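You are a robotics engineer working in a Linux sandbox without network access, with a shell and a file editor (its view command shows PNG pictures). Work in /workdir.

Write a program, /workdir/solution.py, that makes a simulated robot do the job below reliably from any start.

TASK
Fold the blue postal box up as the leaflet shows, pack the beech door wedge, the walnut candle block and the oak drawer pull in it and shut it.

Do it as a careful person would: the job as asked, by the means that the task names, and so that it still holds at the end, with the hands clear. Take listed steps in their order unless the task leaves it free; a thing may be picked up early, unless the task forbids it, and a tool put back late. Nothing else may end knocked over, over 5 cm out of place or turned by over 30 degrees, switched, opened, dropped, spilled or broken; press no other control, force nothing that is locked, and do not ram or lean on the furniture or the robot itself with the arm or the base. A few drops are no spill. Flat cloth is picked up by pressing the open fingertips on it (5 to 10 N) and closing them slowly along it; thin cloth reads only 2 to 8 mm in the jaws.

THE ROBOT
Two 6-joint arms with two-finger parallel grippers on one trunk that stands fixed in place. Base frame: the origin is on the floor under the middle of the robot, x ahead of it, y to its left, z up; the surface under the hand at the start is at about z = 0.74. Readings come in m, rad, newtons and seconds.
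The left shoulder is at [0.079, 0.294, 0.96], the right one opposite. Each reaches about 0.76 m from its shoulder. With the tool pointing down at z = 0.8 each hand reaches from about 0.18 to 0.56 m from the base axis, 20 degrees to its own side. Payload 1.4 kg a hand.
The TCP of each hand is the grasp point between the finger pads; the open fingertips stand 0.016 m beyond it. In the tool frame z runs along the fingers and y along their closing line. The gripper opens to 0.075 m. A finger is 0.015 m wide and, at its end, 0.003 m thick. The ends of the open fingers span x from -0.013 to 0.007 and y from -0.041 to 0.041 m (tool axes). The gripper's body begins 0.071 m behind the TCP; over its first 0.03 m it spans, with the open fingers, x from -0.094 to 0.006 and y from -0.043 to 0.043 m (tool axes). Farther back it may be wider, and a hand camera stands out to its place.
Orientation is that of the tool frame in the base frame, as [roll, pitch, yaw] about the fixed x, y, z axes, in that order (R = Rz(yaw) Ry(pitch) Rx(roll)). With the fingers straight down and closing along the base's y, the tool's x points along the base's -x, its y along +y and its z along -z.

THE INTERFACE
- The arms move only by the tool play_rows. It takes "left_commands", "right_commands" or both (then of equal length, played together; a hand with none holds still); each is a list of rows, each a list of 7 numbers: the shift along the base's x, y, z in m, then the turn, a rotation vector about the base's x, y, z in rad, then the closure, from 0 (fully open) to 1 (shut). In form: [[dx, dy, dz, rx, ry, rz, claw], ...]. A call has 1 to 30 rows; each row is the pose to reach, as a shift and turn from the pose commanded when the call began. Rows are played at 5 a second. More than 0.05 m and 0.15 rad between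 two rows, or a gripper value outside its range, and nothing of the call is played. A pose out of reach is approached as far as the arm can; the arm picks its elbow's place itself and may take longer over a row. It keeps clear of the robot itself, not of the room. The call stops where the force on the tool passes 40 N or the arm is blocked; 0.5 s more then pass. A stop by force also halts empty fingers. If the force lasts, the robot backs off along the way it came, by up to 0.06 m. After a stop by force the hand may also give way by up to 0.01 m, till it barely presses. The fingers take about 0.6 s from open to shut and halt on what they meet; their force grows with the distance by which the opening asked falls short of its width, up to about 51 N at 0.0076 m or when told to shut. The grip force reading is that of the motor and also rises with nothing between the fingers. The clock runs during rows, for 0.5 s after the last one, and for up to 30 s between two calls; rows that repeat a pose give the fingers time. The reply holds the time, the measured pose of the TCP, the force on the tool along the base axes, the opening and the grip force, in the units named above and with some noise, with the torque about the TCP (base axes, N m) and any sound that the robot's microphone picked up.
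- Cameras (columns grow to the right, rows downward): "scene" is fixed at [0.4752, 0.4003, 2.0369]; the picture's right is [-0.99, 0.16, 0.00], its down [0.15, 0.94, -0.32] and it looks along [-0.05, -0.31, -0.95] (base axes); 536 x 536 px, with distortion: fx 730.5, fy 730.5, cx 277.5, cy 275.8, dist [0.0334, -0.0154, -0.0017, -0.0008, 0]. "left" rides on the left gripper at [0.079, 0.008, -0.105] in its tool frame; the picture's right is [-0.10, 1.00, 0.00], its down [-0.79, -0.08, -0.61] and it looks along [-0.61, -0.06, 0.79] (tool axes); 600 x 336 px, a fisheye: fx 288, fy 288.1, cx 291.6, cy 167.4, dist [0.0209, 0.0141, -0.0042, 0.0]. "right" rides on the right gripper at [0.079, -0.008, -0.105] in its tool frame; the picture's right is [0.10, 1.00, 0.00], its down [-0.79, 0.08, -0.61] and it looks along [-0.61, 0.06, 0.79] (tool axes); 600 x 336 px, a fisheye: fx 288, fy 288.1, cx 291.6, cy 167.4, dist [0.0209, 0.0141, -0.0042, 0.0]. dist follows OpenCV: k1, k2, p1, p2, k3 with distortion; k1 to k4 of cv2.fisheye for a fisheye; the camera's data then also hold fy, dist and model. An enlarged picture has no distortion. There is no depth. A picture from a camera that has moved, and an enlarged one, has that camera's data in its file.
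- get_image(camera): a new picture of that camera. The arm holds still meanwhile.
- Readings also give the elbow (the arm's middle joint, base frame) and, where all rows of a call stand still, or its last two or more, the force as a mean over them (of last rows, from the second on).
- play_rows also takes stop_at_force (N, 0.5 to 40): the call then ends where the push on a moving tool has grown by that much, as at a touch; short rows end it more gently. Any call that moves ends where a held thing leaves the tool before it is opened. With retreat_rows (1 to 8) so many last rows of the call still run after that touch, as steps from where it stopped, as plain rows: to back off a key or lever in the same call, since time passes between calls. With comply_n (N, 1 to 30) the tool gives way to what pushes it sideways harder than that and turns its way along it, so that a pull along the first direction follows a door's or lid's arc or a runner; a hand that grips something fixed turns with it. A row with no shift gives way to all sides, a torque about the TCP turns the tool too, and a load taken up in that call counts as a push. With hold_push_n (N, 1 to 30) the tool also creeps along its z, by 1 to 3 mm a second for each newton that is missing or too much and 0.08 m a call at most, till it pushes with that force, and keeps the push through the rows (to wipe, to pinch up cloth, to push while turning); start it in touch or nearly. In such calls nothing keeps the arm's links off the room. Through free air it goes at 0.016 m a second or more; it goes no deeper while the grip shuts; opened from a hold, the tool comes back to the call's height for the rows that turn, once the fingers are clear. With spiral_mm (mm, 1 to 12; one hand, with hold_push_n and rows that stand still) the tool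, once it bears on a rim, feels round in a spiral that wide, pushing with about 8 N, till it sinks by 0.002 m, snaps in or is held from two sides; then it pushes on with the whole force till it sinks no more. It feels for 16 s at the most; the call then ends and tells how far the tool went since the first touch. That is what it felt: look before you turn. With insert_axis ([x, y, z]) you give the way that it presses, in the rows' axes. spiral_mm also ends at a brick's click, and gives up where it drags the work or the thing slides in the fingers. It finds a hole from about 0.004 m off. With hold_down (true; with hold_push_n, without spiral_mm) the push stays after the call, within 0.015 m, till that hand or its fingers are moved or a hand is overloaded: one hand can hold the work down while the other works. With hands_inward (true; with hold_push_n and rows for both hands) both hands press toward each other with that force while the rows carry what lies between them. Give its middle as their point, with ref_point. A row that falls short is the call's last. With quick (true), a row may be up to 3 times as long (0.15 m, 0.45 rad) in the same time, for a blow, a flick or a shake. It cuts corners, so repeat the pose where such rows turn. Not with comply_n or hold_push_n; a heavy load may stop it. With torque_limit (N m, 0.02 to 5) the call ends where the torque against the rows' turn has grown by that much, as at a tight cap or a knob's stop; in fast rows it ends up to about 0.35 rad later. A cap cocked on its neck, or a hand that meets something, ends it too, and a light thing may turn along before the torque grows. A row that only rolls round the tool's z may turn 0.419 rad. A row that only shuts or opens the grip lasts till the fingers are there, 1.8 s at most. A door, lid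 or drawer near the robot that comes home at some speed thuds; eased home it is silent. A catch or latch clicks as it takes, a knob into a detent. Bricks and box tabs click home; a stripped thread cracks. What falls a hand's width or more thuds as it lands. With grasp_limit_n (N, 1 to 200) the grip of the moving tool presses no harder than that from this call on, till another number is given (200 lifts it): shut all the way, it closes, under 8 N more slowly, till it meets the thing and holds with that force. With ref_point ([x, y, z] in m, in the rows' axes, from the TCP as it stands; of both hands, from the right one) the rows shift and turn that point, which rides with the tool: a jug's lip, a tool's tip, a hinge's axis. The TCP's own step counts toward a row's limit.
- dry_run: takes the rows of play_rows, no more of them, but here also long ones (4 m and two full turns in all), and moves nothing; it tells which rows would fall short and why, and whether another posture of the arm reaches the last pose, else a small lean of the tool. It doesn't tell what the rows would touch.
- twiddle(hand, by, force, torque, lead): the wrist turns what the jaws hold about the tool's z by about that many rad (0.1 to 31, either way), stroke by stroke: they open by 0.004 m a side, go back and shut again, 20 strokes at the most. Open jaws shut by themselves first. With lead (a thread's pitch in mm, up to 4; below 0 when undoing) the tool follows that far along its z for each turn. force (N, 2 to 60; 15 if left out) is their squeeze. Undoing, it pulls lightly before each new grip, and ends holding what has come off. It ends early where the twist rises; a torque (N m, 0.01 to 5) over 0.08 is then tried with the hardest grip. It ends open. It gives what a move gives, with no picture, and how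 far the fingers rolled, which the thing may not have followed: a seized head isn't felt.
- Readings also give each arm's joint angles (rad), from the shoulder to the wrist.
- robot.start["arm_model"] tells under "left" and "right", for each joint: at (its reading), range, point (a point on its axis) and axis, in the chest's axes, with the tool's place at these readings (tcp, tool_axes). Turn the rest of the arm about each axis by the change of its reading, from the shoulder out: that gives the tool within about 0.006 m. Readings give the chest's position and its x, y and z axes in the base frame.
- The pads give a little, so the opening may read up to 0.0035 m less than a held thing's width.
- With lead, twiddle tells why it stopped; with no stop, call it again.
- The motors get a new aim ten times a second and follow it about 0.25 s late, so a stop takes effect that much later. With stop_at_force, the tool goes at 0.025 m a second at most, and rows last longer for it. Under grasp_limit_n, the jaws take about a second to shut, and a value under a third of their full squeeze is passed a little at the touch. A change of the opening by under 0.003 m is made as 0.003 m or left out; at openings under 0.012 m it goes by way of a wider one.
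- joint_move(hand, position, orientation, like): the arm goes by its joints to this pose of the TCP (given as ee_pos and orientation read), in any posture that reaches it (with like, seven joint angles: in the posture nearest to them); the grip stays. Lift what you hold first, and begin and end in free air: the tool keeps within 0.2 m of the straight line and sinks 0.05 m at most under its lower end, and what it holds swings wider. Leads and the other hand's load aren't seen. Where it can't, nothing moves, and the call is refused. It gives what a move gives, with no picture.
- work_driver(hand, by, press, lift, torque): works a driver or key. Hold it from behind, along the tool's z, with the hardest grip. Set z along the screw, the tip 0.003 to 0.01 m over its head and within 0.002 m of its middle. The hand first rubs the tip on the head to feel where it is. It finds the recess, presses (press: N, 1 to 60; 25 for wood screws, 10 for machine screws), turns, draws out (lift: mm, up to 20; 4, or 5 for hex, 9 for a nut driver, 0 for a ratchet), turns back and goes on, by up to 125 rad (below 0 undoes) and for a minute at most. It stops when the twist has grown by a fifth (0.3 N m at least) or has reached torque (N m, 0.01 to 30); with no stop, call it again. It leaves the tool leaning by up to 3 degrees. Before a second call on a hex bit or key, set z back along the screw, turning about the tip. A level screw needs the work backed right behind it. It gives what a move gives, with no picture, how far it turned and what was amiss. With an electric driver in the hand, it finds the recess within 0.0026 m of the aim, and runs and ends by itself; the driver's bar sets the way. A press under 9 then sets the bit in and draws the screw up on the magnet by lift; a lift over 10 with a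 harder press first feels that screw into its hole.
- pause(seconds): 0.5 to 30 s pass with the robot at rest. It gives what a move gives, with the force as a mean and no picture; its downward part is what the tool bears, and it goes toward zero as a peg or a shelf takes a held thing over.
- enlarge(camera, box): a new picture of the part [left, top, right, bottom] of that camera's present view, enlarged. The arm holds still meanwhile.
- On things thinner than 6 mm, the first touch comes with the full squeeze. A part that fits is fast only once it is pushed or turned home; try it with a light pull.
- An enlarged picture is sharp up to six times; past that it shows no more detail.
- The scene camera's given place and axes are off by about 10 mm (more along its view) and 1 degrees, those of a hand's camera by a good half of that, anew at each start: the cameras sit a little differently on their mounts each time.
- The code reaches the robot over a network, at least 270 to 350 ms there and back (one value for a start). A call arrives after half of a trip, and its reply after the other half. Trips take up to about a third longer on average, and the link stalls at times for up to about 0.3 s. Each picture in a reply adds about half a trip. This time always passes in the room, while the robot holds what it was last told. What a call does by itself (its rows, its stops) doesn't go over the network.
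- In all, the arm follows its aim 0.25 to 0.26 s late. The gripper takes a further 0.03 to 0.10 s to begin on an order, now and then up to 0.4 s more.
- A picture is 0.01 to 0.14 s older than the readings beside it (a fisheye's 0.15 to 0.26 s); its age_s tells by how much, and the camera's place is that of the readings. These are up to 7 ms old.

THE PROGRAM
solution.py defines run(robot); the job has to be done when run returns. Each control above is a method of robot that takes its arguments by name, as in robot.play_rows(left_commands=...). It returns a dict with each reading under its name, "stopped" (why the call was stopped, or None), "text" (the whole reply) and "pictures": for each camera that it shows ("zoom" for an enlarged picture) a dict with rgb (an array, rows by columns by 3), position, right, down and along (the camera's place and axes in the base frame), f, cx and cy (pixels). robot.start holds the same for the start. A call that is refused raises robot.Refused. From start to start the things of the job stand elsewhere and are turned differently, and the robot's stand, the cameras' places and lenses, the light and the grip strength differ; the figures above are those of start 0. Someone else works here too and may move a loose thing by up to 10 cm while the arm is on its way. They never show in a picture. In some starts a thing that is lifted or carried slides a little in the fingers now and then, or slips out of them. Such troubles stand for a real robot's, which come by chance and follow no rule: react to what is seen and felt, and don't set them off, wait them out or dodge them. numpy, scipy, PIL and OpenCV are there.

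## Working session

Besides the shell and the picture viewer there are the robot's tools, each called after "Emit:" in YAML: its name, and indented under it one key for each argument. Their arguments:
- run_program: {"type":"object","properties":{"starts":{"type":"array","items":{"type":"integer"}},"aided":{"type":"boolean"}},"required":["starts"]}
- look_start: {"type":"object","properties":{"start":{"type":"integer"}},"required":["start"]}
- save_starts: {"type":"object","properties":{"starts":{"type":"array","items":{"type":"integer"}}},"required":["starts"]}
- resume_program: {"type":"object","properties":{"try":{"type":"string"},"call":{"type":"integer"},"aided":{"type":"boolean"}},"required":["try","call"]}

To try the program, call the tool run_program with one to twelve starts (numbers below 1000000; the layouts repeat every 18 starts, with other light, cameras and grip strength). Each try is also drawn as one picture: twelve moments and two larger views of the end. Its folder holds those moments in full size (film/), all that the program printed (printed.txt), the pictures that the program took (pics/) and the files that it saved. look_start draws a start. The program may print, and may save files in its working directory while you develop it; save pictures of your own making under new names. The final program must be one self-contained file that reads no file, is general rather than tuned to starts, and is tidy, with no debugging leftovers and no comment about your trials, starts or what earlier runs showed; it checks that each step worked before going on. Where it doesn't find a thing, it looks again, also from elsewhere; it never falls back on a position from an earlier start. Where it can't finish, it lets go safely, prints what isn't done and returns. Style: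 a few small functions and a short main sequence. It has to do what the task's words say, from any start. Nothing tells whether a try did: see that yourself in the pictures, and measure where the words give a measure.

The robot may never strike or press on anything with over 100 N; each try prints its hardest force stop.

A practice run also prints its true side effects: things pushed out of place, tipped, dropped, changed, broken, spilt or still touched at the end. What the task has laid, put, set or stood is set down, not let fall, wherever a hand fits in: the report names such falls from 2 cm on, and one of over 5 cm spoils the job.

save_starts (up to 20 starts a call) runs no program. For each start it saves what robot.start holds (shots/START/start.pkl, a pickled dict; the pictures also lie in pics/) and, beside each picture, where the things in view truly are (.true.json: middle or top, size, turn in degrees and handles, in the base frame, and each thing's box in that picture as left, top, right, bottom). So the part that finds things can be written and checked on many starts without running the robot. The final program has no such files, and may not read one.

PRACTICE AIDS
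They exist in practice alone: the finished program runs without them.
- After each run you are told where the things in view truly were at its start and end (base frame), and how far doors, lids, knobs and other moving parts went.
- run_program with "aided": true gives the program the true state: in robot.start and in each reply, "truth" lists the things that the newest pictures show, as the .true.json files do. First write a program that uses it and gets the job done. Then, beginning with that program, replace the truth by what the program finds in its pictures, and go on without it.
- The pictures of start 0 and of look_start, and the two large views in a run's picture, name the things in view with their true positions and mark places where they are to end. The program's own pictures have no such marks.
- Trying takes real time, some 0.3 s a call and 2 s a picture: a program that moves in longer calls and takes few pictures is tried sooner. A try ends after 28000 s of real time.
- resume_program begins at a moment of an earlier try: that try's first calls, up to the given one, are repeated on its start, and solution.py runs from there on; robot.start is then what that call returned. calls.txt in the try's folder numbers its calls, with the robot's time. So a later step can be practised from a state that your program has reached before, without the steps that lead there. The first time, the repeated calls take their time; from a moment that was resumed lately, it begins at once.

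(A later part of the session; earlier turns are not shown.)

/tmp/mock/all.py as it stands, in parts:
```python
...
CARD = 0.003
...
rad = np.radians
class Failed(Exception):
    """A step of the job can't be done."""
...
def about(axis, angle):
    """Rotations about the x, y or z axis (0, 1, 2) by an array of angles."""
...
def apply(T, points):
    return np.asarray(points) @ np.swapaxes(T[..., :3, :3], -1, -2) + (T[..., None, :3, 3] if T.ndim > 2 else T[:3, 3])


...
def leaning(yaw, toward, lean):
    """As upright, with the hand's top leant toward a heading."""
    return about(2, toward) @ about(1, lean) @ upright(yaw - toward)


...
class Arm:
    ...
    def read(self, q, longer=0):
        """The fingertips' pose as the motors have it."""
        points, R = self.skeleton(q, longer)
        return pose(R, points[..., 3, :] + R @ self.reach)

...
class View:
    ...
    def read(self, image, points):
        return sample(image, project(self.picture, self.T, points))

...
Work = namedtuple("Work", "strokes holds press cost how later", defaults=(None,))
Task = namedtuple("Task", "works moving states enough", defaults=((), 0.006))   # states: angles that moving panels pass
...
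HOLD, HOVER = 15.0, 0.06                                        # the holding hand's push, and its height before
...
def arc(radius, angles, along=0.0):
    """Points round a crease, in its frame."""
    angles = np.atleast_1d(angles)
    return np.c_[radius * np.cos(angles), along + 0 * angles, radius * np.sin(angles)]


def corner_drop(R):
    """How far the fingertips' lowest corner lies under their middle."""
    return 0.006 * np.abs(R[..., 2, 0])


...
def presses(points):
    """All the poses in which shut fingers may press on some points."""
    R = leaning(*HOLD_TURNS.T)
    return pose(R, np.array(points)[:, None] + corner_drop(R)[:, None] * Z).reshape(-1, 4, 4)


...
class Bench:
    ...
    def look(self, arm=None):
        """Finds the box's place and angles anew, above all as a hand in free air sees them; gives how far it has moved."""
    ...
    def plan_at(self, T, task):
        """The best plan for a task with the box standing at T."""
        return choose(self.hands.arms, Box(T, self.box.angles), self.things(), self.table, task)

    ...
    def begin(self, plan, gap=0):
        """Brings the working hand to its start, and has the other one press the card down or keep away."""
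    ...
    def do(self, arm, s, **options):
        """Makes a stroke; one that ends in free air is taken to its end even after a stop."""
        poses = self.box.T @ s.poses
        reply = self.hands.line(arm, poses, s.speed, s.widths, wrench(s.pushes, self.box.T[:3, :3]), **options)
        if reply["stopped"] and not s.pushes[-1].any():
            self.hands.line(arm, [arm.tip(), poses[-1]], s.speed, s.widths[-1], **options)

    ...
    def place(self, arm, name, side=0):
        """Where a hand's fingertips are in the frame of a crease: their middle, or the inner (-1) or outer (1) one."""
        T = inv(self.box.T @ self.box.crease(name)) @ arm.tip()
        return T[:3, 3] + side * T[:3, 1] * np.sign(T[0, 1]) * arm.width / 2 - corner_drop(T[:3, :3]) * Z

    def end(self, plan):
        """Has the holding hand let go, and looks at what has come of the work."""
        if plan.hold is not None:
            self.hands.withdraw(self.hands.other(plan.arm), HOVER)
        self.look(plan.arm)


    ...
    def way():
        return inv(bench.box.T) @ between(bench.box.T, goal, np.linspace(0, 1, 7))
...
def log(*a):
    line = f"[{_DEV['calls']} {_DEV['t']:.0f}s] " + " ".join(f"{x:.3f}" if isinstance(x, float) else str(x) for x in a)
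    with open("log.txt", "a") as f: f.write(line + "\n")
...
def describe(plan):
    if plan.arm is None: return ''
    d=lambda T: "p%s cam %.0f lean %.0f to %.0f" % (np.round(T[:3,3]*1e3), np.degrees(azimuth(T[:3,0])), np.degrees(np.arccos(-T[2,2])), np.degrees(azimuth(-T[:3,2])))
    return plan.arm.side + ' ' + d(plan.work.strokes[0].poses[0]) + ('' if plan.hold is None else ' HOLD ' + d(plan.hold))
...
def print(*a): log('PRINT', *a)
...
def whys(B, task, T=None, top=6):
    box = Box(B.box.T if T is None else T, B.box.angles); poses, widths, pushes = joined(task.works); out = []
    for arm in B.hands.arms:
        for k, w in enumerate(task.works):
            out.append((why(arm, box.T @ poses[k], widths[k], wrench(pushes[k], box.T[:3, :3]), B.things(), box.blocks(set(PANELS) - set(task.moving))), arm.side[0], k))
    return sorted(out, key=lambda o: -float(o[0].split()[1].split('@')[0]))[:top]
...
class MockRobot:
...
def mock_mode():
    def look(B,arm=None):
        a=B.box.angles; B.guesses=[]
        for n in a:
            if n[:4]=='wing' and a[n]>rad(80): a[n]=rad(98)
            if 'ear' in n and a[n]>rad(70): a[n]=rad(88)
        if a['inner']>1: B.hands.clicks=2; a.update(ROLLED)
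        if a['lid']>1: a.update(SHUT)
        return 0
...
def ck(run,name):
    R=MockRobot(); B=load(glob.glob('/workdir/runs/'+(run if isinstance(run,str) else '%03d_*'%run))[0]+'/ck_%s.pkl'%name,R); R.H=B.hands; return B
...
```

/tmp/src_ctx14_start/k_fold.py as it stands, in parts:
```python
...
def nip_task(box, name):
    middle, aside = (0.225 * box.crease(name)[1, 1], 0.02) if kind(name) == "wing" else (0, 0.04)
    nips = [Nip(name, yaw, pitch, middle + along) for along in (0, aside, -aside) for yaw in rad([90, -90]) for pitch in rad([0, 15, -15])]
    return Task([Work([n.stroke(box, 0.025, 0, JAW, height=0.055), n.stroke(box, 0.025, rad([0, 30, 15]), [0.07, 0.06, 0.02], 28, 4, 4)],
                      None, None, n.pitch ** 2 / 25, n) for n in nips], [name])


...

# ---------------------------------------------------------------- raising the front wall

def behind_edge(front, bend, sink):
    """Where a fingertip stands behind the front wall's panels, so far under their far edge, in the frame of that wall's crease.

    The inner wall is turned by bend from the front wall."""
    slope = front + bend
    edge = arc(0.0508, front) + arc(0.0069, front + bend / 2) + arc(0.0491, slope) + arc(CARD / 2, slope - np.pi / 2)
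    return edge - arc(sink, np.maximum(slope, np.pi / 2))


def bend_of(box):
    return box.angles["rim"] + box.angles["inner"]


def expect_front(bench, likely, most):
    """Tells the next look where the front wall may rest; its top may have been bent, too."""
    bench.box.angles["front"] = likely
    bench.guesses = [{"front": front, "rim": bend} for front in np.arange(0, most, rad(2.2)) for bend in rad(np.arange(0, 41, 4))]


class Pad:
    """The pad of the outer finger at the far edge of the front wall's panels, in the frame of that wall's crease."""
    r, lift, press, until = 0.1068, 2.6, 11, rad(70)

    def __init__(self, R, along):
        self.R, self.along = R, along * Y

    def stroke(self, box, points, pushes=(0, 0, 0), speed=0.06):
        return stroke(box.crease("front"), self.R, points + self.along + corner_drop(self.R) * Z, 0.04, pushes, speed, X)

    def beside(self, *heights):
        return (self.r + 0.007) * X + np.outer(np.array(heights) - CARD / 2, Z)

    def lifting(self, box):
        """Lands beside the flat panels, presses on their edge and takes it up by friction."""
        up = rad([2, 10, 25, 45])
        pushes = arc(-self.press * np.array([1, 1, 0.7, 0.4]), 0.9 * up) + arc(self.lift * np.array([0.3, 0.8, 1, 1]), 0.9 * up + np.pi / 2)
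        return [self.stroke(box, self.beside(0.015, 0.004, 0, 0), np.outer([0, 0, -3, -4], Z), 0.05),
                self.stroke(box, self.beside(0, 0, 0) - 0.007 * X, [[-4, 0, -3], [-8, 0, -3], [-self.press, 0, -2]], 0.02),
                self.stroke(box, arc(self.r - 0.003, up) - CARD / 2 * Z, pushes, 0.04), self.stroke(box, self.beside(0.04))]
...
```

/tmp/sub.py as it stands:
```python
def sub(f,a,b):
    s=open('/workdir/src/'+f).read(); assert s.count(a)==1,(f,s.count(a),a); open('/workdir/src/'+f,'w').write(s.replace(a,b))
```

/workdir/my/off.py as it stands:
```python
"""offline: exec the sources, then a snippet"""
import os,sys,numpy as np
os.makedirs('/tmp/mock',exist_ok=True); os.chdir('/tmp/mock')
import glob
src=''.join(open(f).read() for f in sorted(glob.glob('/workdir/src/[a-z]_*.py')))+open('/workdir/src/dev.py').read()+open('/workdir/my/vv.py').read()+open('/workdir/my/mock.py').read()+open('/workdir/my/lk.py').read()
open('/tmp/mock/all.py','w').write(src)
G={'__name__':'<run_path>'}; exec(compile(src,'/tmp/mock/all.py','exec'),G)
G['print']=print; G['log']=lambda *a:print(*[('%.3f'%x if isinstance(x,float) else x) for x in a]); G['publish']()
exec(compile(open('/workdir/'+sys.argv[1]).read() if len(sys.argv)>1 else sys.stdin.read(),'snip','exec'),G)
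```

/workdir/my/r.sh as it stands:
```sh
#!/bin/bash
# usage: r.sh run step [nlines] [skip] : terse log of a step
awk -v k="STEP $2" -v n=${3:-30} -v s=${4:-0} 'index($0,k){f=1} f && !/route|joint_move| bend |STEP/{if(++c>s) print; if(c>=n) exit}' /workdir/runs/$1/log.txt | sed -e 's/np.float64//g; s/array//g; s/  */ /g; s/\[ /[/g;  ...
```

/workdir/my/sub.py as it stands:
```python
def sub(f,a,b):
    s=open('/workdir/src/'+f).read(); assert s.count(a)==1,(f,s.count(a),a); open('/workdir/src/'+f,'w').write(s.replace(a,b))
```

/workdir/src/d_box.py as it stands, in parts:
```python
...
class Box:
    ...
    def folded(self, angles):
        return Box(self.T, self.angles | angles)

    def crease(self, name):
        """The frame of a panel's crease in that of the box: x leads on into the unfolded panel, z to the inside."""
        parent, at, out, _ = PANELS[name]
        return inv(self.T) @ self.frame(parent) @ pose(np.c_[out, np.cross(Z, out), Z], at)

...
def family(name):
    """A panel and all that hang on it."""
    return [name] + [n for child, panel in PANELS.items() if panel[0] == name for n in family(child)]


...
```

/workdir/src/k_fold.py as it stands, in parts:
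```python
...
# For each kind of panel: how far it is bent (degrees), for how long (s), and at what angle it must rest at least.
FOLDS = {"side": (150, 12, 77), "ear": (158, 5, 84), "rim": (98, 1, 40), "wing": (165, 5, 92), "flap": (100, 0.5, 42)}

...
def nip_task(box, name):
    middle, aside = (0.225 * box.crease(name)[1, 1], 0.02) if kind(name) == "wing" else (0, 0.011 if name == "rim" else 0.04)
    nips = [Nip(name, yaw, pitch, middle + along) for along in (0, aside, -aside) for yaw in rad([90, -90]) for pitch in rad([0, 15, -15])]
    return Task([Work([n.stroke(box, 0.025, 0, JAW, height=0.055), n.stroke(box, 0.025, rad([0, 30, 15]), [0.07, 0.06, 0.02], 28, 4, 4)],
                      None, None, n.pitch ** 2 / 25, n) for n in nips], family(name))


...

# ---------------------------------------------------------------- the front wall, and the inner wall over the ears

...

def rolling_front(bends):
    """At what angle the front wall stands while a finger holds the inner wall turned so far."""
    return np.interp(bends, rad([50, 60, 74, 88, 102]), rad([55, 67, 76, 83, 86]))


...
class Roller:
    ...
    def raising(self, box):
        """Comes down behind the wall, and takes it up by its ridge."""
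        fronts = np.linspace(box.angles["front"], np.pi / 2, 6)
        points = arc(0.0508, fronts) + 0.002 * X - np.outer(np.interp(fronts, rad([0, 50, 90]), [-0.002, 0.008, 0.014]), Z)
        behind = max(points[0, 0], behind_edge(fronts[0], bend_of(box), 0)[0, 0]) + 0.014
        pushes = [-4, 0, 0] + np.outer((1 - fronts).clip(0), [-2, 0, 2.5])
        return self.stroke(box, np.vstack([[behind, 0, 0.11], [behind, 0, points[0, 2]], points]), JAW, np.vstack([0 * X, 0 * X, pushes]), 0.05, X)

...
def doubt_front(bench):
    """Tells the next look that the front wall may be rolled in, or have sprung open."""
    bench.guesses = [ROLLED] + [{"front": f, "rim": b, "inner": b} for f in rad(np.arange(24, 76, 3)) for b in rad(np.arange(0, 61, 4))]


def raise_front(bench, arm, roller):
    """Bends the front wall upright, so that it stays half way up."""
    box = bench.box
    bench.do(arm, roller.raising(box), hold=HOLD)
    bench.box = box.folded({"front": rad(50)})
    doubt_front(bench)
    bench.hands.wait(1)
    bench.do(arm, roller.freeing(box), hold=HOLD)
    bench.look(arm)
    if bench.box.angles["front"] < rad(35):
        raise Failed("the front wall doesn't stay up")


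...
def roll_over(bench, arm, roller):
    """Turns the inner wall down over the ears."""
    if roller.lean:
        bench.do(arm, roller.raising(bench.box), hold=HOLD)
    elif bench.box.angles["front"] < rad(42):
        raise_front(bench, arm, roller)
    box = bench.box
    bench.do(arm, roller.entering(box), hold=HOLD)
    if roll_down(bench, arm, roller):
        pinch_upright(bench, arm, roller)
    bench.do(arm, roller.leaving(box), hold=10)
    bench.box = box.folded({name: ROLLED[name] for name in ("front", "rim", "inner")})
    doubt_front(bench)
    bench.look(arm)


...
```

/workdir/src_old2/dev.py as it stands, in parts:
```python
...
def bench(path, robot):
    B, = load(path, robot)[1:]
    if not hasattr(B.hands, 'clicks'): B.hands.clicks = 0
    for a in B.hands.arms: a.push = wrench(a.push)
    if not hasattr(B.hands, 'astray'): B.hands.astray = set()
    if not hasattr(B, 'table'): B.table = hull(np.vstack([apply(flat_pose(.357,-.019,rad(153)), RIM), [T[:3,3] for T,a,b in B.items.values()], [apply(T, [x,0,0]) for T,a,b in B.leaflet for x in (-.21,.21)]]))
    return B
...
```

```bash
cd /workdir; cp -r src /tmp/src_optionA; cp /tmp/src_ctx14_start/d_box.py src/; cp /tmp/src_ctx14_start/n_main.py src/; PYTHONPATH=my python3 - <<'E'
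from sub import sub
sub('k_fold.py',' "rim": (98, 1, 40),','')
sub('k_fold.py','(0, 0.011 if name == "rim" else 0.04)','(0, 0.04)')
sub('k_fold.py','for n in nips], family(name))','for n in nips], [name])')
s=open('src/k_fold.py').read()
a=s.index('# ---------------------------------------------------------------- the front wall, and the inner')
b=s.index('def rolling_front')
new='''# ---------------------------------------------------------------- raising the front wall

def bend_of(box):
    """How far the inner wall is turned from the front wall."""
    return box.angles["rim"] + box.angles["inner"]


def behind_edge(front, bend, sink):
    """Where a fingertip stands behind the inner wall, so far under its edge, in the frame of the front wall's crease."""
    slope = front + bend
    edge = arc(0.0508, front) + arc(0.0069, front + bend / 2) + arc(0.0491, slope) + arc(CARD / 2, slope - np.pi / 2)
    return edge - arc(sink, np.maximum(slope, np.pi / 2))


def expect_front(bench, front, rim):
    """Tells the next look at what angles the front wall and its rim are likely to rest, and that it may be otherwise."""
    bench.box = bench.box.folded({"front": front, "rim": rim})
    bench.guesses = [{"front": f, "rim": r} for f in np.arange(0, front + rad(15), rad(2.2)) for r in np.arange(0, rim + rad(28), rad(4))]


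class Pad:
    """The pad of the outer finger at the far edge of the front wall's panels, in the frame of that wall's crease."""
    r, lift = 0.1068, 2.6

    def __init__(self, R, along):
        self.R, self.along = R, along * Y

    def stroke(self, box, points, pushes=(0, 0, 0), speed=0.06):
        return stroke(box.crease("front"), self.R, points + self.along + corner_drop(self.R) * Z, 0.04, pushes, speed, X)

    def beside(self, *heights):
        return (self.r + 0.007) * X + np.outer(np.array(heights) - CARD / 2, Z)

    def lifting(self, box, press):
        """Lands beside the flat panels, presses on their edge and takes it up by friction."""
        up = rad([2, 10, 25, 40])
        pushes = arc(-np.array([press, 10, 8, 5]), 0.9 * up) + arc(self.lift * np.array([0.3, 0.8, 1, 1]), 0.9 * up + np.pi / 2)
        return [self.stroke(box, self.beside(0.015, 0.004, 0, 0), np.outer([0, 0, -3, -4], Z), 0.05),
                self.stroke(box, self.beside(0, 0, 0) - 0.007 * X, [[-4, 0, -3], [-0.8 * press, 0, -3], [-press, 0, -2]], 0.02),
                self.stroke(box, arc(self.r - 0.003, up) - CARD / 2 * Z, pushes, 0.04), self.stroke(box, self.beside(0.04))]

    def entering(self, box):
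        """Gets under the raised edge."""
        under = np.maximum(behind_edge(box.angles["front"], bend_of(box), 0.012), 0)
        return self.stroke(box, under + [[0.009, 0, 0.03], [0.009, 0, 0.002], [0.009, 0, 0], 0 * X], np.outer([0, 0, 0, -3], X), 0.05)

    def behind(self, front, bend):
        return behind_edge(front, bend, np.interp(bend, rad([30, 90]), [0.012, 0.02]))

    def bending(self, box, front, bend, offset=0):
        """A push along the front wall bends its crease and the rim's alike."""
        return self.stroke(box, self.behind(front, bend) + offset, arc(-np.interp(bend, rad([30, 60, 100]), [7, 4.5, 5.5]), front))

    def leaving(self, box):
        return self.stroke(box, np.vstack([self.behind(rad([45, 22]), rad([70, 42])), [0.075, 0, 0.125]]), speed=0.08)


# The angles of the front wall, and of the inner wall from it: first the rim is creased, out of the ears' way.
CREASING = rad([[22, 30], [22, 55], [22, 78], [22, 92], [22, 100], [22, 100], [42, 96], [60, 92]])


def front_task(box):
    frame, works = box.crease("front"), []
    for along in (0, 0.018, -0.018):
        holds = presses(apply(frame, [[-back, along + aside, CARD / 2] for back in (0.085, 0.11) for aside in (0, 0.018, -0.018)]))
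        for yaw in (np.pi / 2, -np.pi / 2):
            for pitch in rad([0, 15, -15]):
                pad = Pad(leaning(yaw, 0, rad(5)) @ about(1, pitch), along)
                strokes = [pad.stroke(box, pad.beside(0.05)), pad.lifting(box, 11)[2], *(pad.bending(box, *at) for at in CREASING[[4, 7]]), pad.leaving(box)]
                works.append(Work(strokes, holds, 6.6 * frame[:3, 0] - 20 * Z, abs(pitch) / 140, pad))
    return Task(works, family("front"), [{"front": front, "rim": bend} for front, bend in CREASING[[4, 7]]])


def break_front(bench, arm, pad):
    """Breaks the front wall's creases, so that a fingertip fits under the far edge."""
    for press in (7, 10, 5, 12, 8, None):
        if bench.box.angles["front"] + bend_of(bench.box) / 2 > rad(7):
            return
        if not press:
            raise Failed("the front wall doesn't come up")
        expect_front(bench, rad(8), rad(12))
        log("   TRY", press)
        for s in pad.lifting(bench.box, press):
            bench.do(arm, s, hold=20)
        bench.look(arm)


def raise_front(bench):
    """Creases the front wall's rim, and bends the wall up till it stays well off the table."""
    if bench.box.angles["front"] > rad(22):
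        return
    plan = bench.plan(front_task(bench.box))
    arm, pad = plan.arm, plan.work.how
    bench.begin(plan)
    break_front(bench, arm, pad)
    box, offset = bench.box, np.zeros(3)
    expect_front(bench, rad(30), rad(48))
    bench.do(arm, pad.entering(box), hold=HOLD)
    for front, bend in CREASING[CREASING[:, 1] > min(bend_of(box), rad(90))]:
        bench.do(arm, pad.bending(box, front, bend, offset), hold=HOLD)
        offset += 0.6 * (pad.behind(front, bend)[0] - bench.place(arm, "front", 1)) * [1, 0, 1]
    bench.do(arm, pad.leaving(box), hold=10)
    bench.end(plan)
    if bench.box.angles["front"] < rad(22):
        raise Failed("the front wall doesn't stay up")


# ---------------------------------------------------------------- rolling the inner wall over the ears

ROLLED = {name: rad(angle) for name, angle in (("front", 90), ("rim", 81), ("inner", 98), ("side+", 89), ("side-", 89),
                                               ("front ear+", 90), ("front ear-", 90))}
OFFSETS = np.array([[-0.018, 0, -0.028], [0.025, 0, 0.015]])       # how far a hand that lags may be aimed off its way


'''
s=s[:a]+new+s[b:]
s=s.replace('''def raise_front(bench, arm, roller):
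    """Bends the front wall upright, so that it stays half way up."""
    box = bench.box
    bench.do(arm, roller.raising(box), hold=HOLD)
    bench.box = box.folded({"front": rad(50)})
    doubt_front(bench)
''','''def right_front(bench, arm, roller):
    """Bends the front wall upright, so that it stays half way up."""
    box = bench.box
    bench.do(arm, roller.raising(box), hold=HOLD)
    expect_front(bench, rad(48), box.angles["rim"])
''').replace('        raise_front(bench, arm, roller)','        right_front(bench, arm, roller)')
open('src/k_fold.py','w').write(s)
E
./b.sh 'auto(robot, last=4)'; python3 my/off.py my/m2.py 10 1
```

```text
10 (39,-12,150) | 19 17 | 18 15 -2 S(42,-12,138) 11 -1000 S(38,-15,150) 11 | 0 | 16 | -1000 S(44,0,150) 16 16 1 S(44,-3,162) 14 | -3 S(38,-12,162) 10 | o7 | b5 | w-45 D11 w9 | 17 t=761 calls=254 cpu=79
1 (38,-14,101) | 20 20 | 7 -4 S(40,-12,125) 14 -5 S(34,-6,173) 18 20 | 3 S(36,0,-175) 10 | 19 | 19 2 S(38,0,173) 11 -1 S(42,0,161) 11 | -8 S(42,-3,173) 14 | o9 | b-15 S(38,-9,-151) b0 | w5 | -6 S(40,3,-175) 18 t=834 calls=273 cpu=47
```

```bash
cd /workdir; python3 my/off.py <<'E'
mock_mode()
for r in ['070_start19','070_start20','070_start27','070_start28','070_start30','070_start24']:
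    B=ck(r,'2')
    t=front_task(B.box); p=B.plan_at(B.box.T,t)
    print(r,'%.0f'%(p.room*1e3),describe(p),whys(B,t,top=3))
    p=B.plan_at(B.box.T,t._replace(moving=t.moving+['front ear+','front ear-'])); print('    %.0f'%(p.room*1e3),describe(p))
print([np.round(Pad(np.eye(3),0).behind(*a)[0]*1e3)[::2] for a in CREASING])
E
```

```text
070_start19 4 left p[ -18. -175.   53.] cam 1 lean 16 to -18 HOLD p[-18.  28.   4.] cam -24 lean 12 to 90 [('things 37@1', 'l', 6), ('things 32@1', 'l', 0), ('joint 32@1 j0', 'l', 14)]
    4 left p[ -18. -175.   53.] cam 1 lean 16 to -18 HOLD p[-18.  28.   4.] cam -24 lean 12 to 90
070_start20 12 left p[  -0. -175.   52.] cam -0 lean 5 to -90 HOLD p[-0. 29.  4.] cam -3 lean 30 to 60 [('give 33@1', 'l', 0), ('give 33@1', 'l', 12), ('give 32@1', 'l', 6)]
    12 left p[  -0. -175.   52.] cam -0 lean 5 to -90 HOLD p[-0. 29.  4.] cam -3 lean 30 to 60
070_start27 11 left p[  18. -175.   53.] cam 1 lean 16 to -18 HOLD p[18. 28.  4.] cam 21 lean 30 to 90 [('things 15@1', 'l', 2), ('things 15@1', 'l', 8), ('things 15@1', 'l', 14)]
    11 left p[  18. -175.   53.] cam 1 lean 16 to -18 HOLD p[18. 28.  4.] cam 21 lean 30 to 90
070_start28 -0 left p[  18. -175.   53.] cam 1 lean 16 to -18 HOLD p[ 0. 28.  4.] cam -24 lean 12 to 90 [('joint 28@9 j0', 'l', 8), ('joint 1@9 j0', 'l', 2), ('joint -70@9 j4', 'l', 14)]
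    -0 left p[  18. -175.   53.] cam 1 lean 16 to -18 HOLD p[ 0. 28.  4.] cam -24 lean 12 to 90
070_start30 13 left p[  18. -175.   53.] cam 1 lean 16 to -18 HOLD p[18. 28.  4.] cam 21 lean 30 to 90 [('give 26@1', 'r', 2), ('give 26@1', 'r', 8), ('give 26@1', 'r', 14)]
    13 left p[  18. -175.   53.] cam 1 lean 16 to -18 HOLD p[18. 28.  4.] cam 21 lean 30 to 90
070_start24 11 left p[  18. -175.   52.] cam -0 lean 5 to -90 HOLD p[18. 29.  7.] cam 152 lean 45 to 120 [('things 37@1', 'l', 6), ('give 36@1', 'l', 14), ('things 33@1', 'l', 0)]
    11 left p[  18. -175.   52.] cam -0 lean 5 to -90 HOLD p[18. 29.  7.] cam 152 lean 45 to 120
[array([84., 49.]), array([64., 56.]), array([47., 56.]), array([39., 53.]), array([35., 51.]), array([35., 51.]), array([17., 61.]), array([-1., 66.])]
```

Emit:
resume_program:
  try: "070_start20"
  call: 214
  aided: true

```text
start 20: the program ran to its end; ended at 715 s after 101 calls; force stops 0; side effects: none; picture: runs/072_start20/film.png
truly, at the start (base frame, m): blue postal box middle [0.459, -0.03, 0.741], turned 140.0 degrees; beech door wedge middle [0.726, -0.023, 0.754], turned -10.0 degrees; blue postal box inside top [0.458, -0.031, 0.743], turned 140.0 degrees; walnut candle block middle [0.742, 0.121, 0.754], turned -53.0 degrees; oak drawer pull middle [0.644, 0.191, 0.754], turned -111.0 degrees; blue postal box right back ear middle [0.304, -0.038, 0.741], turned to 0.0 degrees (shut 90.0, open 0.0); blue postal box right lid wing middle [0.244, -0.126, 0.741], turned to 0.0 degrees (shut 90.0, open 0.0); blue postal box back wall middle [0.389, -0.111, 0.741], turned to -0.0 degrees (shut 90.0, open 0.0); blue postal box lid middle [0.323, -0.189, 0.741], turned to 0.0 degrees (shut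 90.0, open 0.0); blue postal box right front ear middle [0.443, 0.125, 0.741], turned to -0.0 degrees (shut 90.0, open 0.0); blue postal box right side middle [0.373, 0.043, 0.741], turned to 0.0 degrees (shut 90.0, open 0.0); blue postal box lid flap middle [0.26, -0.263, 0.741], turned to 0.0 degrees (shut 90.0, open 0.0); blue postal box left lid wing middle [0.398, -0.257, 0.741], turned to 0.0 degrees (shut 90.0, open 0.0); blue postal box left back ear middle [0.475, -0.183, 0.741], turned to 0.0 degrees (shut 90.0, open 0.0); blue postal box front wall middle [0.528, 0.052, 0.741], turned to -0.0 degrees (shut 90.0, open 0.0); blue postal box wall top middle [0.547, 0.074, 0.741], turned to -0.0 degrees (shut 90.0, open 0.0)
truly, at the end (base frame, m): blue postal box middle [0.397, -0.055, 0.741], turned -172.0 degrees; beech door wedge middle [0.726, -0.023, 0.754], turned -10.0 degrees; blue postal box inside top [0.397, -0.056, 0.743], turned -172.0 degrees; walnut candle block middle [0.742, 0.121, 0.754], turned -53.0 degrees; oak drawer pull middle [0.644, 0.191, 0.754], turned -111.0 degrees; blue postal box right back ear middle [0.345, -0.14, 0.771], turned to 90.2 degrees (shut 90.0, open 0.0); blue postal box back wall middle [0.411, -0.161, 0.742], turned to 0.0 degrees (shut 90.0, open 0.0); blue postal box left back ear middle [0.47, -0.127, 0.772], turned to 83.9 degrees (shut 90.0, open 0.0); blue postal box right side middle [0.307, -0.067, 0.767], turned to 81.3 degrees (shut 90.0, open 0.0); blue postal box inner wall middle [0.377, 0.091, 0.777], turned to 0.2 degrees (shut 90.0, open 0.0); blue postal box wall top middle [0.379, 0.078, 0.752], turned to 54.1 degrees (shut 90.0, open 0.0); blue postal box left side middle [0.487, -0.042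, 0.767], turned to 78.8 degrees (shut 90.0, open 0.0); blue postal box left front ear middle [0.448, 0.031, 0.772], turned to 91.1 degrees (shut 90.0, open 0.0); blue postal box front wall middle [0.382, 0.051, 0.745], turned to 7.9 degrees (shut 90.0, open 0.0); blue postal box right front ear middle [0.325, 0.015, 0.771], turned to 89.8 degrees (shut 90.0, open 0.0); blue postal box lid middle [0.425, -0.262, 0.742], turned to -0.1 degrees (shut 90.0, open 0.0)
truly, parts that move: blue postal box right back ear turns from 90 (shut) to 0 (open) degrees: 0 at the start, 0 to 90.3 on the way, 90.2 at the end; blue postal box right lid wing turns from 90 (shut) to 0 (open) degrees: 0 at the start, 0 to 0.1 on the way, 0.1 at the end; blue postal box back wall turns from 90 (shut) to 0 (open) degrees: -0 at the start, -0 to 0.1 on the way, 0 at the end; blue postal box lid turns from 90 (shut) to 0 (open) degrees: 0 at the start, -0.1 to 0 on the way, -0.1 at the end; blue postal box right front ear turns from 90 (shut) to 0 (open) degrees: -0 at the start, -0 to 89.9 on the way, 89.8 at the end; blue postal box right side turns from 90 (shut) to 0 (open) degrees: 0 at the start, 0 to 81.4 on the way, 81.3 at the end; blue postal box lid flap turns from 90 (shut) to 0 (open) degrees: 0 at the start, 0 to 0.1 on the way, 0.1 at the end; blue postal box left lid wing turns from 90 (shut) to 0 (open) degrees: 0 at the start, 0 to 0.3 on the way, 0.3 at the end
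```

```bash
cd /workdir; my/r.sh 072_start20 3 90 0 150
```

```text
[214] plan ['front'] 0.011 left p[-0. -175. 52.] cam -0 lean 5 to -90
[218] look 0.65 0.1s moved 1 err -0.6 0.5 0.1 | side+=81
[219] TRY 7
[220] at [3 -177 0] off [3 -2 -1] F [-2 0 9] w40 front=0
[221] at [2 -165 0] off [2 3 -1] F [6 -10 4] w41 
[222] at [3 -134 68] off [3 7 0] F [1 -5 -3] w40 front=25 rim=22 inner=14
[223] at [1 -173 43] off [1 3 2] F [-5 4 -2] w40 front=6 rim=7 inner=0
[225] look 0.64 0.6s moved 1 err -1.2 0.9 0.0 | 
[226] at [2 -165 7] off [2 2 -1] F [4 -7 3] w40 front=5 rim=6
[227] at [3 -144 51] off [3 2 -1] F [0 -6 -2] w41 front=19 rim=20 inner=11
[228] at [2 -124 61] off [2 2 0] F [6 -9 4] w40 front=20 rim=41 inner=14
[229] at [2 -106 60] off [2 3 1] F [6 -8 2] w40 rim=63 inner=13
[230] at [2 -95 57] off [2 8 2] F [7 -8 2] w40 front=18 rim=82 inner=12
[231] at [2 -91 55] off [2 12 2] F [7 -9 1] w40 rim=90 inner=11
[232] at [2 -92 55] off [2 13 1] F [-7 5 -1] w40 front=17 rim=93 inner=9
[233] at [2 -83 57] off [2 8 -7] F [7 -9 0] w40 front=24 rim=97
[234] at [4 -62 63] off [4 7 -10] F [7 -7 0] w40 front=8 rim=54 inner=0
[235] at [1 -136 127] off [1 1 -2] F [1 1 -4] w40 
[238] look 0.63 2.0s moved 1 err -0.3 -0.2 -0.1 | 
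[238] PRINT the front wall doesn't stay up
[242] look 0.82 0.1s moved 1 err -0.1 0.6 -0.1 | 
[242] plan ['front'] 0.008 left p[-0. -175. 52.] cam -0 lean 5 to -90
[245] look 0.66 0.1s moved 5 err -1.3 0.6 0.2 | front=7 box=(395, -41, -173)
[247] at [2 -143 46] off [2 0 3] F [8 -7 2] w40 front=11 rim=92 inner=5
[248] at [-3 -94 59] off [-3 15 0] F [7 -7 2] w40 front=13 rim=94 inner=6
[249] at [-3 -94 56] off [-3 16 -1] F [0 0 4] w40 front=11 rim=98
[250] at [-3 -94 56] off [-3 16 0] F [1 -1 4] w40 
[251] at [-4 -93 57] off [-4 18 2] F [-6 4 0] w40 front=12 box=(395, -40, -173)
[252] at [-4 -85 59] off [-4 10 -6] F [6 -8 1] w40 front=18 rim=99
[253] at [-2 -74 61] off [-2 -1 -12] F [6 -9 1] w40 front=21 rim=104 inner=7
[254] at [-1 -138 127] off [-1 -2 -1] F [0 0 -5] w40 front=8 rim=54 inner=1
[257] look 0.63 1.9s moved 1 err 0.3 0.5 0.1 | 
[257] PRINT the front wall doesn't stay up
[261] look 0.81 0.0s moved 1 err 0.1 0.6 0.1 | 
[261] plan ['front'] 0.010 left p[-0. -175. 52.] cam -0 lean 5 to -90
[264] look 0.68 0.1s moved 7 err -0.8 0.5 0.0 | front=7 rim=55 box=(396, -47, -173)
[266] at [-2 -133 48] off [-2 9 4] F [6 -6 2] w40 front=8 rim=56
[267] at [-4 -95 58] off [-4 13 -1] F [8 -8 1] w40 front=18 rim=89 inner=4
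[268] at [-3 -95 57] off [-3 14 0] F [0 -4 4] w40 rim=90
[269] at [-3 -93 55] off [-3 14 0] F [0 -3 4] w40 front=16 rim=93 inner=5
[270] at [-4 -94 55] off [-4 16 -1] F [-5 5 -1] w40 rim=94
[271] at [-3 -86 58] off [-3 8 -8] F [7 -9 0] w40 front=20 rim=96
[272] at [-2 -73 61] off [-2 -2 -14] F [7 -9 0] w40 front=21 rim=106 inner=7
[273] at [1 -137 128] off [1 0 0] F [1 1 -4] w40 front=8 rim=55 inner=0
[276] look 0.61 1.9s moved 1 err 0.7 0.0 0.0 | 
[276] PRINT the front wall doesn't stay up
[280] look 0.81 0.1s moved 1 err 0.0 0.5 -0.0 | 
[280] plan ['front'] 0.008 left p[0. -175. 52.] cam -0 lean 5 to -90
[283] look 0.69 0.1s moved 3 err -1.2 -0.6 -0.0 | front=7 box=(396, -51, -172)
[285] at [-1 -130 46] off [-1 11 1] F [7 -5 2] w40 front=9 rim=58 inner=1
[286] at [-6 -95 57] off [-6 13 -2] F [7 -8 0] w40 front=19 rim=88 inner=4
[287] at [-5 -94 56] off [-5 15 -2] F [-2 -2 3] w40 rim=89
[288] at [-5 -94 55] off [-5 15 -2] F [-1 -2 3] w40 rim=90
[289] at [-6 -95 53] off [-6 15 -4] F [-6 4 -1] w40 front=16 rim=92 inner=5
[290] at [-5 -84 61] off [-5 10 -8] F [6 -9 0] w40 front=21 rim=96
[291] at [-3 -72 63] off [-3 -1 -13] F [6 -9 0] w40 front=20 rim=104 inner=6
[292] at [-1 -138 129] off [-1 -1 1] F [1 1 -4] w40 front=8 rim=54 inner=0
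[295] look 0.63 2.2s moved 1 err -0.3 -0.2 -0.0 | 
[295] PRINT the front wall doesn't stay up
[299] look 0.83 0.1s moved 1 err 0.1 0.5 -0.1 | 
[299] plan ['front'] 0.007 left p[-0. -175. 52.] cam -0 lean 5 to -90
[302] look 0.69 0.1s moved 4 err -0.6 0.8 0.1 | front=7 box=(397, -55, -172)
[304] at [-2 -132 46] off [-2 10 3] F [6 -6 1] w40 front=9 rim=58 inner=1
[305] at [-4 -109 58] off [-4 16 -1] F [7 -8 0] w40 front=16 rim=73 inner=2
[306] at [-4 -104 58] off [-4 14 -3] F [6 -8 0] w40 front=17 rim=80 inner=3
[307] at [-4 -100 58] off [-4 13 0] F [6 -8 1] w40 rim=85 inner=4
[308] at [-4 -95 56] off [-4 15 0] F [6 -8 0] w40 rim=92
[309] at [-3 -95 54] off [-3 15 -2] F [-7 5 -1] w40 front=16 rim=94 inner=5
[310] at [-3 -85 58] off [-3 8 -9] F [5 -8 1] w40 front=20 rim=98
[311] at [-2 -64 65] off [-2 6 -10] F [7 -7 -1] w40 front=8 rim=58 inner=0
[312] at [-2 -137 128] off [-2 -1 -1] F [1 0 -4] w40 rim=54
[315] look 0.62 2.0s moved 1 err 0.0 0.2 0.1 | 
[315] PRINT the front wall doesn't stay up
[315] FAILED folding the front wall up
```

```bash
cd /workdir; PYTHONPATH=my python3 - <<'E'
from sub import sub
s=open('src/k_fold.py').read()
a=s.index('    def entering(self, box):\n        """Gets under')
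b=s.index('def front_task')
s=s[:a]+'''    def entering(self, box):
        """Gets under the raised edge."""
        under = behind_edge(box.angles["front"], bend_of(box), 0.012).clip(0, [1, 0, 0.028])
        return self.stroke(box, under + [[0.009, 0, 0.03], [0.009, 0, 0.002], [0.009, 0, 0], 0 * X], np.outer([0, 0, 0, -3], X), 0.05)

    def leaving(self, box):
        return self.stroke(box, np.array([[20, 0, 60], [66, 0, 55], [72, 0, 125]]) / 1e3, speed=0.08)


def way(*rows):
    """Points and pushes from rows of x and z in mm, and of the push along them in N."""
    return [(np.array([x, 0, z]) / 1e3, np.array([out, 0, up])) for x, z, out, up in rows]


# The pad creases the rim while the wall is low, out of the ears' way, and then takes the wall up by its ridge.
CREASING = way((84, 49, -6, -2), (64, 56, -4, -1.5), (48, 56, -3.7, -1.5), (40, 53, -3.7, -1.5), (37, 52, -3.7, -1.5))
RAISING = way((48, 28, -3, -2), (37, 42, -6, 0), (20, 52, -5.5, -2), (3, 55, -4.5, -3.5), (-7, 55, -3.5, -4))


'''+s[b:]
open('src/k_fold.py','w').write(s)
sub('k_fold.py','*(pad.bending(box, *at) for at in CREASING[[4, 7]]), pad.leaving(box)]','*(pad.stroke(box, *at) for at in RAISING[::4]), pad.leaving(box)]')
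sub('k_fold.py','[{"front": front, "rim": bend} for front, bend in CREASING[[4, 7]]])','[{"front": front, "rim": rad(85)} for front in rad([45, 80])])')
sub('k_fold.py','''    expect_front(bench, rad(30), rad(48))
''','''    expect_front(bench, rad(40), rad(48))
''')
sub('k_fold.py','''    for front, bend in CREASING[CREASING[:, 1] > min(bend_of(box), rad(90))]:
        bench.do(arm, pad.bending(box, front, bend, offset), hold=HOLD)
        offset += 0.6 * (pad.behind(front, bend)[0] - bench.place(arm, "front", 1)) * [1, 0, 1]
''','''    for point, push in CREASING * int(bend_of(box) < rad(38)) + RAISING:
        bench.do(arm, pad.stroke(box, point + offset, push), hold=HOLD)
        offset += 0.5 * (point - bench.place(arm, "front", 1)) * [1, 0, 1]
''')
sub('k_fold.py','''        fronts = np.linspace(box.angles["front"], np.pi / 2, 6)
        points = arc(0.0508, fronts) + 0.002 * X - np.outer(np.interp(fronts, rad([0, 50, 90]), [-0.002, 0.008, 0.014]), Z)
        behind = max(points[0, 0], behind_edge(fronts[0], bend_of(box), 0)[0, 0]) + 0.014
        pushes = [-4, 0, 0] + np.outer((1 - fronts).clip(0), [-2, 0, 2.5])
''','''        fronts = np.linspace(box.angles["front"], np.pi / 2, 6)
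        points = (arc(0.0508, fronts) + 0.002 * X - np.outer(np.interp(fronts, rad([55, 90]), [0.008, 0.014]), Z)).clip(0)
        behind = max(points[0, 0], behind_edge(fronts[0], bend_of(box), 0)[0, 0]) + 0.014
        pushes = np.outer(np.interp(fronts, rad([45, 80]), [6, 4]), -X)
''')
sub('k_fold.py','bench.box.angles["front"] < rad(42):','bench.box.angles["front"] < rad(38):')
E
./b.sh 'auto(robot, last=4)'; python3 my/off.py my/m2.py 10
```

```text
10 (39,-12,150) | 19 17 | 18 15 -2 S(42,-12,138) 11 -1000 S(38,-15,150) 11 | -4 S(36,-9,162) 0 | 18 | -4 S(40,-3,162) 17 10 -3 S(46,-3,162) 12 | -2 S(38,-12,162) 11 | o7 | b5 | w-45 D11 w9 | 16 t=782 calls=261 cpu=156
```

Emit:
resume_program:
  try: "070_start20"
  call: 214
  aided: true

```text
start 20: the program ran to its end; ended at 954 s after 219 calls; force stops 0; side effects: none; picture: runs/073_start20/film.png
truly, at the start (base frame, m): blue postal box middle [0.459, -0.03, 0.741], turned 140.0 degrees; beech door wedge middle [0.726, -0.023, 0.754], turned -10.0 degrees; blue postal box inside top [0.458, -0.031, 0.743], turned 140.0 degrees; walnut candle block middle [0.742, 0.121, 0.754], turned -53.0 degrees; oak drawer pull middle [0.644, 0.191, 0.754], turned -111.0 degrees; blue postal box right back ear middle [0.304, -0.038, 0.741], turned to 0.0 degrees (shut 90.0, open 0.0); blue postal box right lid wing middle [0.244, -0.126, 0.741], turned to 0.0 degrees (shut 90.0, open 0.0); blue postal box back wall middle [0.389, -0.111, 0.741], turned to -0.0 degrees (shut 90.0, open 0.0); blue postal box lid middle [0.323, -0.189, 0.741], turned to 0.0 degrees (shut 90.0, open 0.0); blue postal box right front ear middle [0.443, 0.125, 0.741], turned to -0.0 degrees (shut 90.0, open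 0.0); blue postal box right side middle [0.373, 0.043, 0.741], turned to 0.0 degrees (shut 90.0, open 0.0); blue postal box lid flap middle [0.26, -0.263, 0.741], turned to 0.0 degrees (shut 90.0, open 0.0); blue postal box left lid wing middle [0.398, -0.257, 0.741], turned to 0.0 degrees (shut 90.0, open 0.0); blue postal box left back ear middle [0.475, -0.183, 0.741], turned to 0.0 degrees (shut 90.0, open 0.0); blue postal box front wall middle [0.528, 0.052, 0.741], turned to -0.0 degrees (shut 90.0, open 0.0); blue postal box wall top middle [0.547, 0.074, 0.741], turned to -0.0 degrees (shut 90.0, open 0.0)
truly, at the end (base frame, m): blue postal box middle [0.413, -0.007, 0.742], turned -162.0 degrees; beech door wedge middle [0.726, -0.023, 0.754], turned -10.0 degrees; blue postal box inside top [0.414, -0.008, 0.743], turned -162.0 degrees; walnut candle block middle [0.742, 0.121, 0.754], turned -53.0 degrees; oak drawer pull middle [0.644, 0.191, 0.754], turned -111.0 degrees; blue postal box inner wall middle [0.374, 0.112, 0.791], turned to 7.6 degrees (shut 90.0, open 0.0); blue postal box back wall middle [0.447, -0.109, 0.742], turned to -0.0 degrees (shut 90.0, open 0.0); blue postal box left back ear middle [0.497, -0.065, 0.77], turned to 83.8 degrees (shut 90.0, open 0.0); blue postal box right back ear middle [0.379, -0.1, 0.771], turned to 90.1 degrees (shut 90.0, open 0.0); blue postal box wall top middle [0.373, 0.116, 0.763], turned to 71.2 degrees (shut 90.0, open 0.0); blue postal box left front ear middle [0.446, 0.086, 0.77], turned to 91.3 degrees (shut 90.0, open 0.0); blue postal box front wall middle [0.38, 0.094, 0.751], turned to 20.9 degrees (shut 90.0, open 0.0); blue postal box right front ear middle [0.331, 0.047, 0.771],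 turned to 92.5 degrees (shut 90.0, open 0.0); blue postal box lid middle [0.478, -0.206, 0.741], turned to 0.0 degrees (shut 90.0, open 0.0); blue postal box left side middle [0.498, 0.021, 0.767], turned to 83.5 degrees (shut 90.0, open 0.0); blue postal box right side middle [0.327, -0.035, 0.767], turned to 81.5 degrees (shut 90.0, open 0.0)
truly, parts that move: blue postal box right back ear turns from 90 (shut) to 0 (open) degrees: 0 at the start, 0 to 90.3 on the way, 90.1 at the end; blue postal box right lid wing turns from 90 (shut) to 0 (open) degrees: 0 at the start, 0 to 0.2 on the way, 0.2 at the end; blue postal box back wall turns from 90 (shut) to 0 (open) degrees: -0 at the start, -0.1 to 0.1 on the way, -0 at the end; blue postal box lid turns from 90 (shut) to 0 (open) degrees: 0 at the start, -0.1 to 0.1 on the way, 0 at the end; blue postal box right front ear turns from 90 (shut) to 0 (open) degrees: -0 at the start, -0 to 125.7 on the way, 92.5 at the end; blue postal box right side turns from 90 (shut) to 0 (open) degrees: 0 at the start, 0 to 91.2 on the way, 81.5 at the end; blue postal box lid flap turns from 90 (shut) to 0 (open) degrees: 0 at the start, 0 to 0.1 on the way, 0.1 at the end; blue postal box left lid wing turns from 90 (shut) to 0 (open) degrees: 0 at the start, 0 to 0.3 on the way, 0.3 at the end
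```

```bash
cd /workdir; my/r.sh 073_start20 3 75 0 150
```

```text
[214] plan ['front'] 0.010 left p[-18. -175. 52.] cam -0 lean 5 to -90
[218] look 0.67 0.1s moved 1 err -0.5 0.4 0.1 | side+=81
[219] TRY 7
[220] at [-14 -179 0] off [4 -3 -2] F [-1 -1 8] w40 front=0
[221] at [-15 -165 0] off [3 3 -2] F [4 -10 4] w41 
[222] at [-15 -132 71] off [3 9 3] F [2 -7 -2] w40 front=26 rim=23 inner=14
[223] at [-17 -172 44] off [1 4 2] F [-6 4 -1] w40 front=7 rim=7 inner=0
[225] look 0.66 0.7s moved 1 err -0.1 0.4 0.0 | 
[226] at [-15 -164 9] off [3 3 -1] F [7 -7 3] w40 front=6
[227] at [-14 -142 53] off [4 3 0] F [1 -7 -2] w41 front=20 rim=21 inner=11
[228] at [-14 -129 61] off [4 -2 1] F [8 -11 3] w40 front=22 rim=32 inner=14
[229] at [-14 -108 60] off [4 2 2] F [8 -9 3] w40 front=17 rim=64 inner=13
[230] at [-15 -101 59] off [3 1 4] F [6 -8 3] w40 front=16 rim=75 inner=12
[231] at [-14 -94 55] off [4 5 2] F [7 -9 2] w40 front=15 rim=88 inner=11
[232] at [-14 -110 31] off [4 3 2] F [0 -2 6] w40 front=2 inner=6
[233] at [-15 -90 47] off [3 11 4] F [2 -5 -4] w40 front=25 rim=98 inner=7
[234] at [-15 -78 52] off [3 10 -1] F [7 -11 2] w40 front=34 rim=103
[235] at [-17 -66 55] off [1 7 -3] F [7 -10 1] w40 front=36 rim=108 inner=8 fE+=93 fE-=96
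[236] at [-17 -61 55] off [1 1 -5] F [8 -11 4] w40 front=40 inner=7 side+=82 fE+=100 side-=80 fE-=103
[237] at [-17 -132 128] off [1 1 0] F [2 1 -4] w40 front=18 rim=60 inner=2 fE+=93 fE-=91
[240] look 0.64 2.5s moved 0 err -0.4 0.1 -0.1 | 
[240] PRINT the front wall doesn't stay up
[244] look 0.83 0.1s moved 1 err -0.3 0.5 -0.1 | 
[244] plan ['front'] 0.006 left p[-0. -175. 52.] cam -0 lean 5 to -90
[244] SLIDE from [0.397 -0.035 -173.254] to [0.42 0. -161.253]
[246] item err beech [0. -1. -0.] [(0.754, 0)]
[246] refit beech [0. 0. 0.] [0.71]
[247] item err walnut [1. -1. 89.] [(0.754, 0)]
[247] refit walnut [0. 0. 0.] [0.89]
[248] item err oak [1. 1. -180.] [(0.754, 0)]
[248] refit oak [0. 0. 0.] [0.89]
[248] plan ['floor'] 0.019 left p[91. 0. 84.] cam -90 lean 25 to -90
[251] look 0.78 0.1s moved 0 err 0.1 0.8 -0.1 | 
[258] look 0.71 0.1s moved 11 err -0.2 1.4 0.2 | front=17 inner=1 fE+=92 box=(412, -7, -162)
[258] slid [6.337 4.481 -0.73 ]
[258] plan ['front'] 0.009 left p[-18. -175. 53.] cam -1 lean 16 to -162
[261] look 0.69 0.1s moved 0 err -0.3 1.3 0.1 bE+:+3 | 
[263] at [-17 -124 40] off [1 2 7] F [5 -8 4] w39 front=23 rim=117 inner=7 fE-=92 box=(413, -7, -162)
[264] at [-17 -113 36] off [1 -4 3] F [6 -10 5] w39 front=25 rim=131 side+=79 fE+=113 side-=79 fE-=113
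[265] at [-19 -80 49] off [-1 17 4] F [8 -9 2] w40 front=29 rim=114 inner=4 side+=78 fE+=96 fE-=96
[266] at [-20 -73 54] off [-2 17 -1] F [7 -9 2] w40 front=30 inner=5 fE+=98 fE-=97
[267] at [-21 -66 57] off [-3 12 -3] F [8 -11 2] w40 front=33 side+=79 fE+=102 fE-=102
[268] at [-20 -63 57] off [-2 4 -5] F [10 -11 2] w40 front=35 fE+=105 fE-=105
[269] at [-19 -134 130] off [-1 0 0] F [0 1 -3] w39 front=18 rim=71 inner=1 fE+=93 side-=80 fE-=91
[272] LOOK 0.69 3.1s moved 2 err 1.1 0.2 0.1 front:+12 rim:-16 | rim=70
[272] CHECKPOINT 3 call 272 real 253 front=18 rim=70 inner=1 side+=79 bE+=90 fE+=93 side-=80 bE-=84 fE-=91 box=(413, -7, -162)
[272] plan ['front'] 0.019 left p[0. -112. 112.] cam -0 lean 0 to -180
[275] LOOK 0.49 0.1s moved 1 err -0.1 0.3 0.1 front:+12 rim:-14 | 
[277] at [-1 -49 52] off [-1 -3 14] F [4 -11 6] w75 front=79 rim=75 inner=0 fE+=96 fE-=95
[279] at [0 -95 116] off [0 1 0] F [1 1 -3] w74 front=42 rim=71 fE+=93 fE-=91
[281] look 0.55 4.2s moved 1 err -0.4 0.1 0.2 front:-4 rim:-13 | 
[282] at [-1 -167 75] off [-1 -3 0] F [1 0 2] w51 
[282] BEND 55 6 place [60. 74.] offset [0. 0.]
[283] at [-3 -142 85] off [-3 4 0] F [4 -6 0] w51 
[283] BEND 55 36 place [35. 83.] offset [2. -0.]
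[284] at [-4 -103 81] off [-4 6 -3] F [5 -7 0] w51 front=53 rim=80 inner=1
[284] BEND 70 64 place [-4. 80.] offset [4. 1.]
[285] at [-4 -77 60] off [-4 3 -5] F [5 -7 4] w51 front=67 rim=97 inner=4 side+=82 fE+=111 side-=83 fE-=109
[285] BEND 84 92 place [-30. 59.] offset [4. 3.]
[286] at [-4 -72 56] off [-4 3 3] F [5 -6 7] w52 front=72 side+=85 fE+=119 side-=85 fE-=117
[286] BEND 85 99 place [-35. 55.] offset [4. -0.]
[287] at [-4 -70 52] off [-4 5 7] F [-3 3 11] w52 front=75 inner=7 side+=89 fE+=123 side-=89 fE-=122
[287] BEND 86 103 place [-37. 51.] offset [5. -4.]
[288] at [-5 -70 51] off [-5 6 11] F [0 3 13] w52 rim=96 inner=8 side+=90 fE+=125 side-=90 fE-=123
[288] BEND 86 106 place [-37. 50.] offset [6. -8.]
[289] at [-5 -69 50] off [-5 9 16] F [-1 5 16] w52 front=76 rim=95 inner=9 fE+=126 fE-=124
[289] BEND 86 106 place [-38. 49.] offset [8. -12.]
[290] at [-5 -69 49] off [-5 11 21] F [-3 6 19] w51 inner=10
[290] BEND 86 106 place [-38. 49.] offset [10. -17.]
[291] at [-4 -69 49] off [-4 12 25] F [-1 5 19] w51 fE+=125 fE-=123
[291] BEND 86 107 place [-38. 49.] offset [11. -22.]
[292] at [-4 -71 48] off [-4 12 29] F [-2 5 22] w51 fE+=122 fE-=120
[292] BEND 86 109 place [-36. 47.] offset [12. -26.]
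[293] at [-4 -71 48] off [-4 14 34] F [-1 4 22] w51 front=75 fE+=120 fE-=117
[293] BEND 86 109 place [-36. 48.] offset [13. -28.]
```

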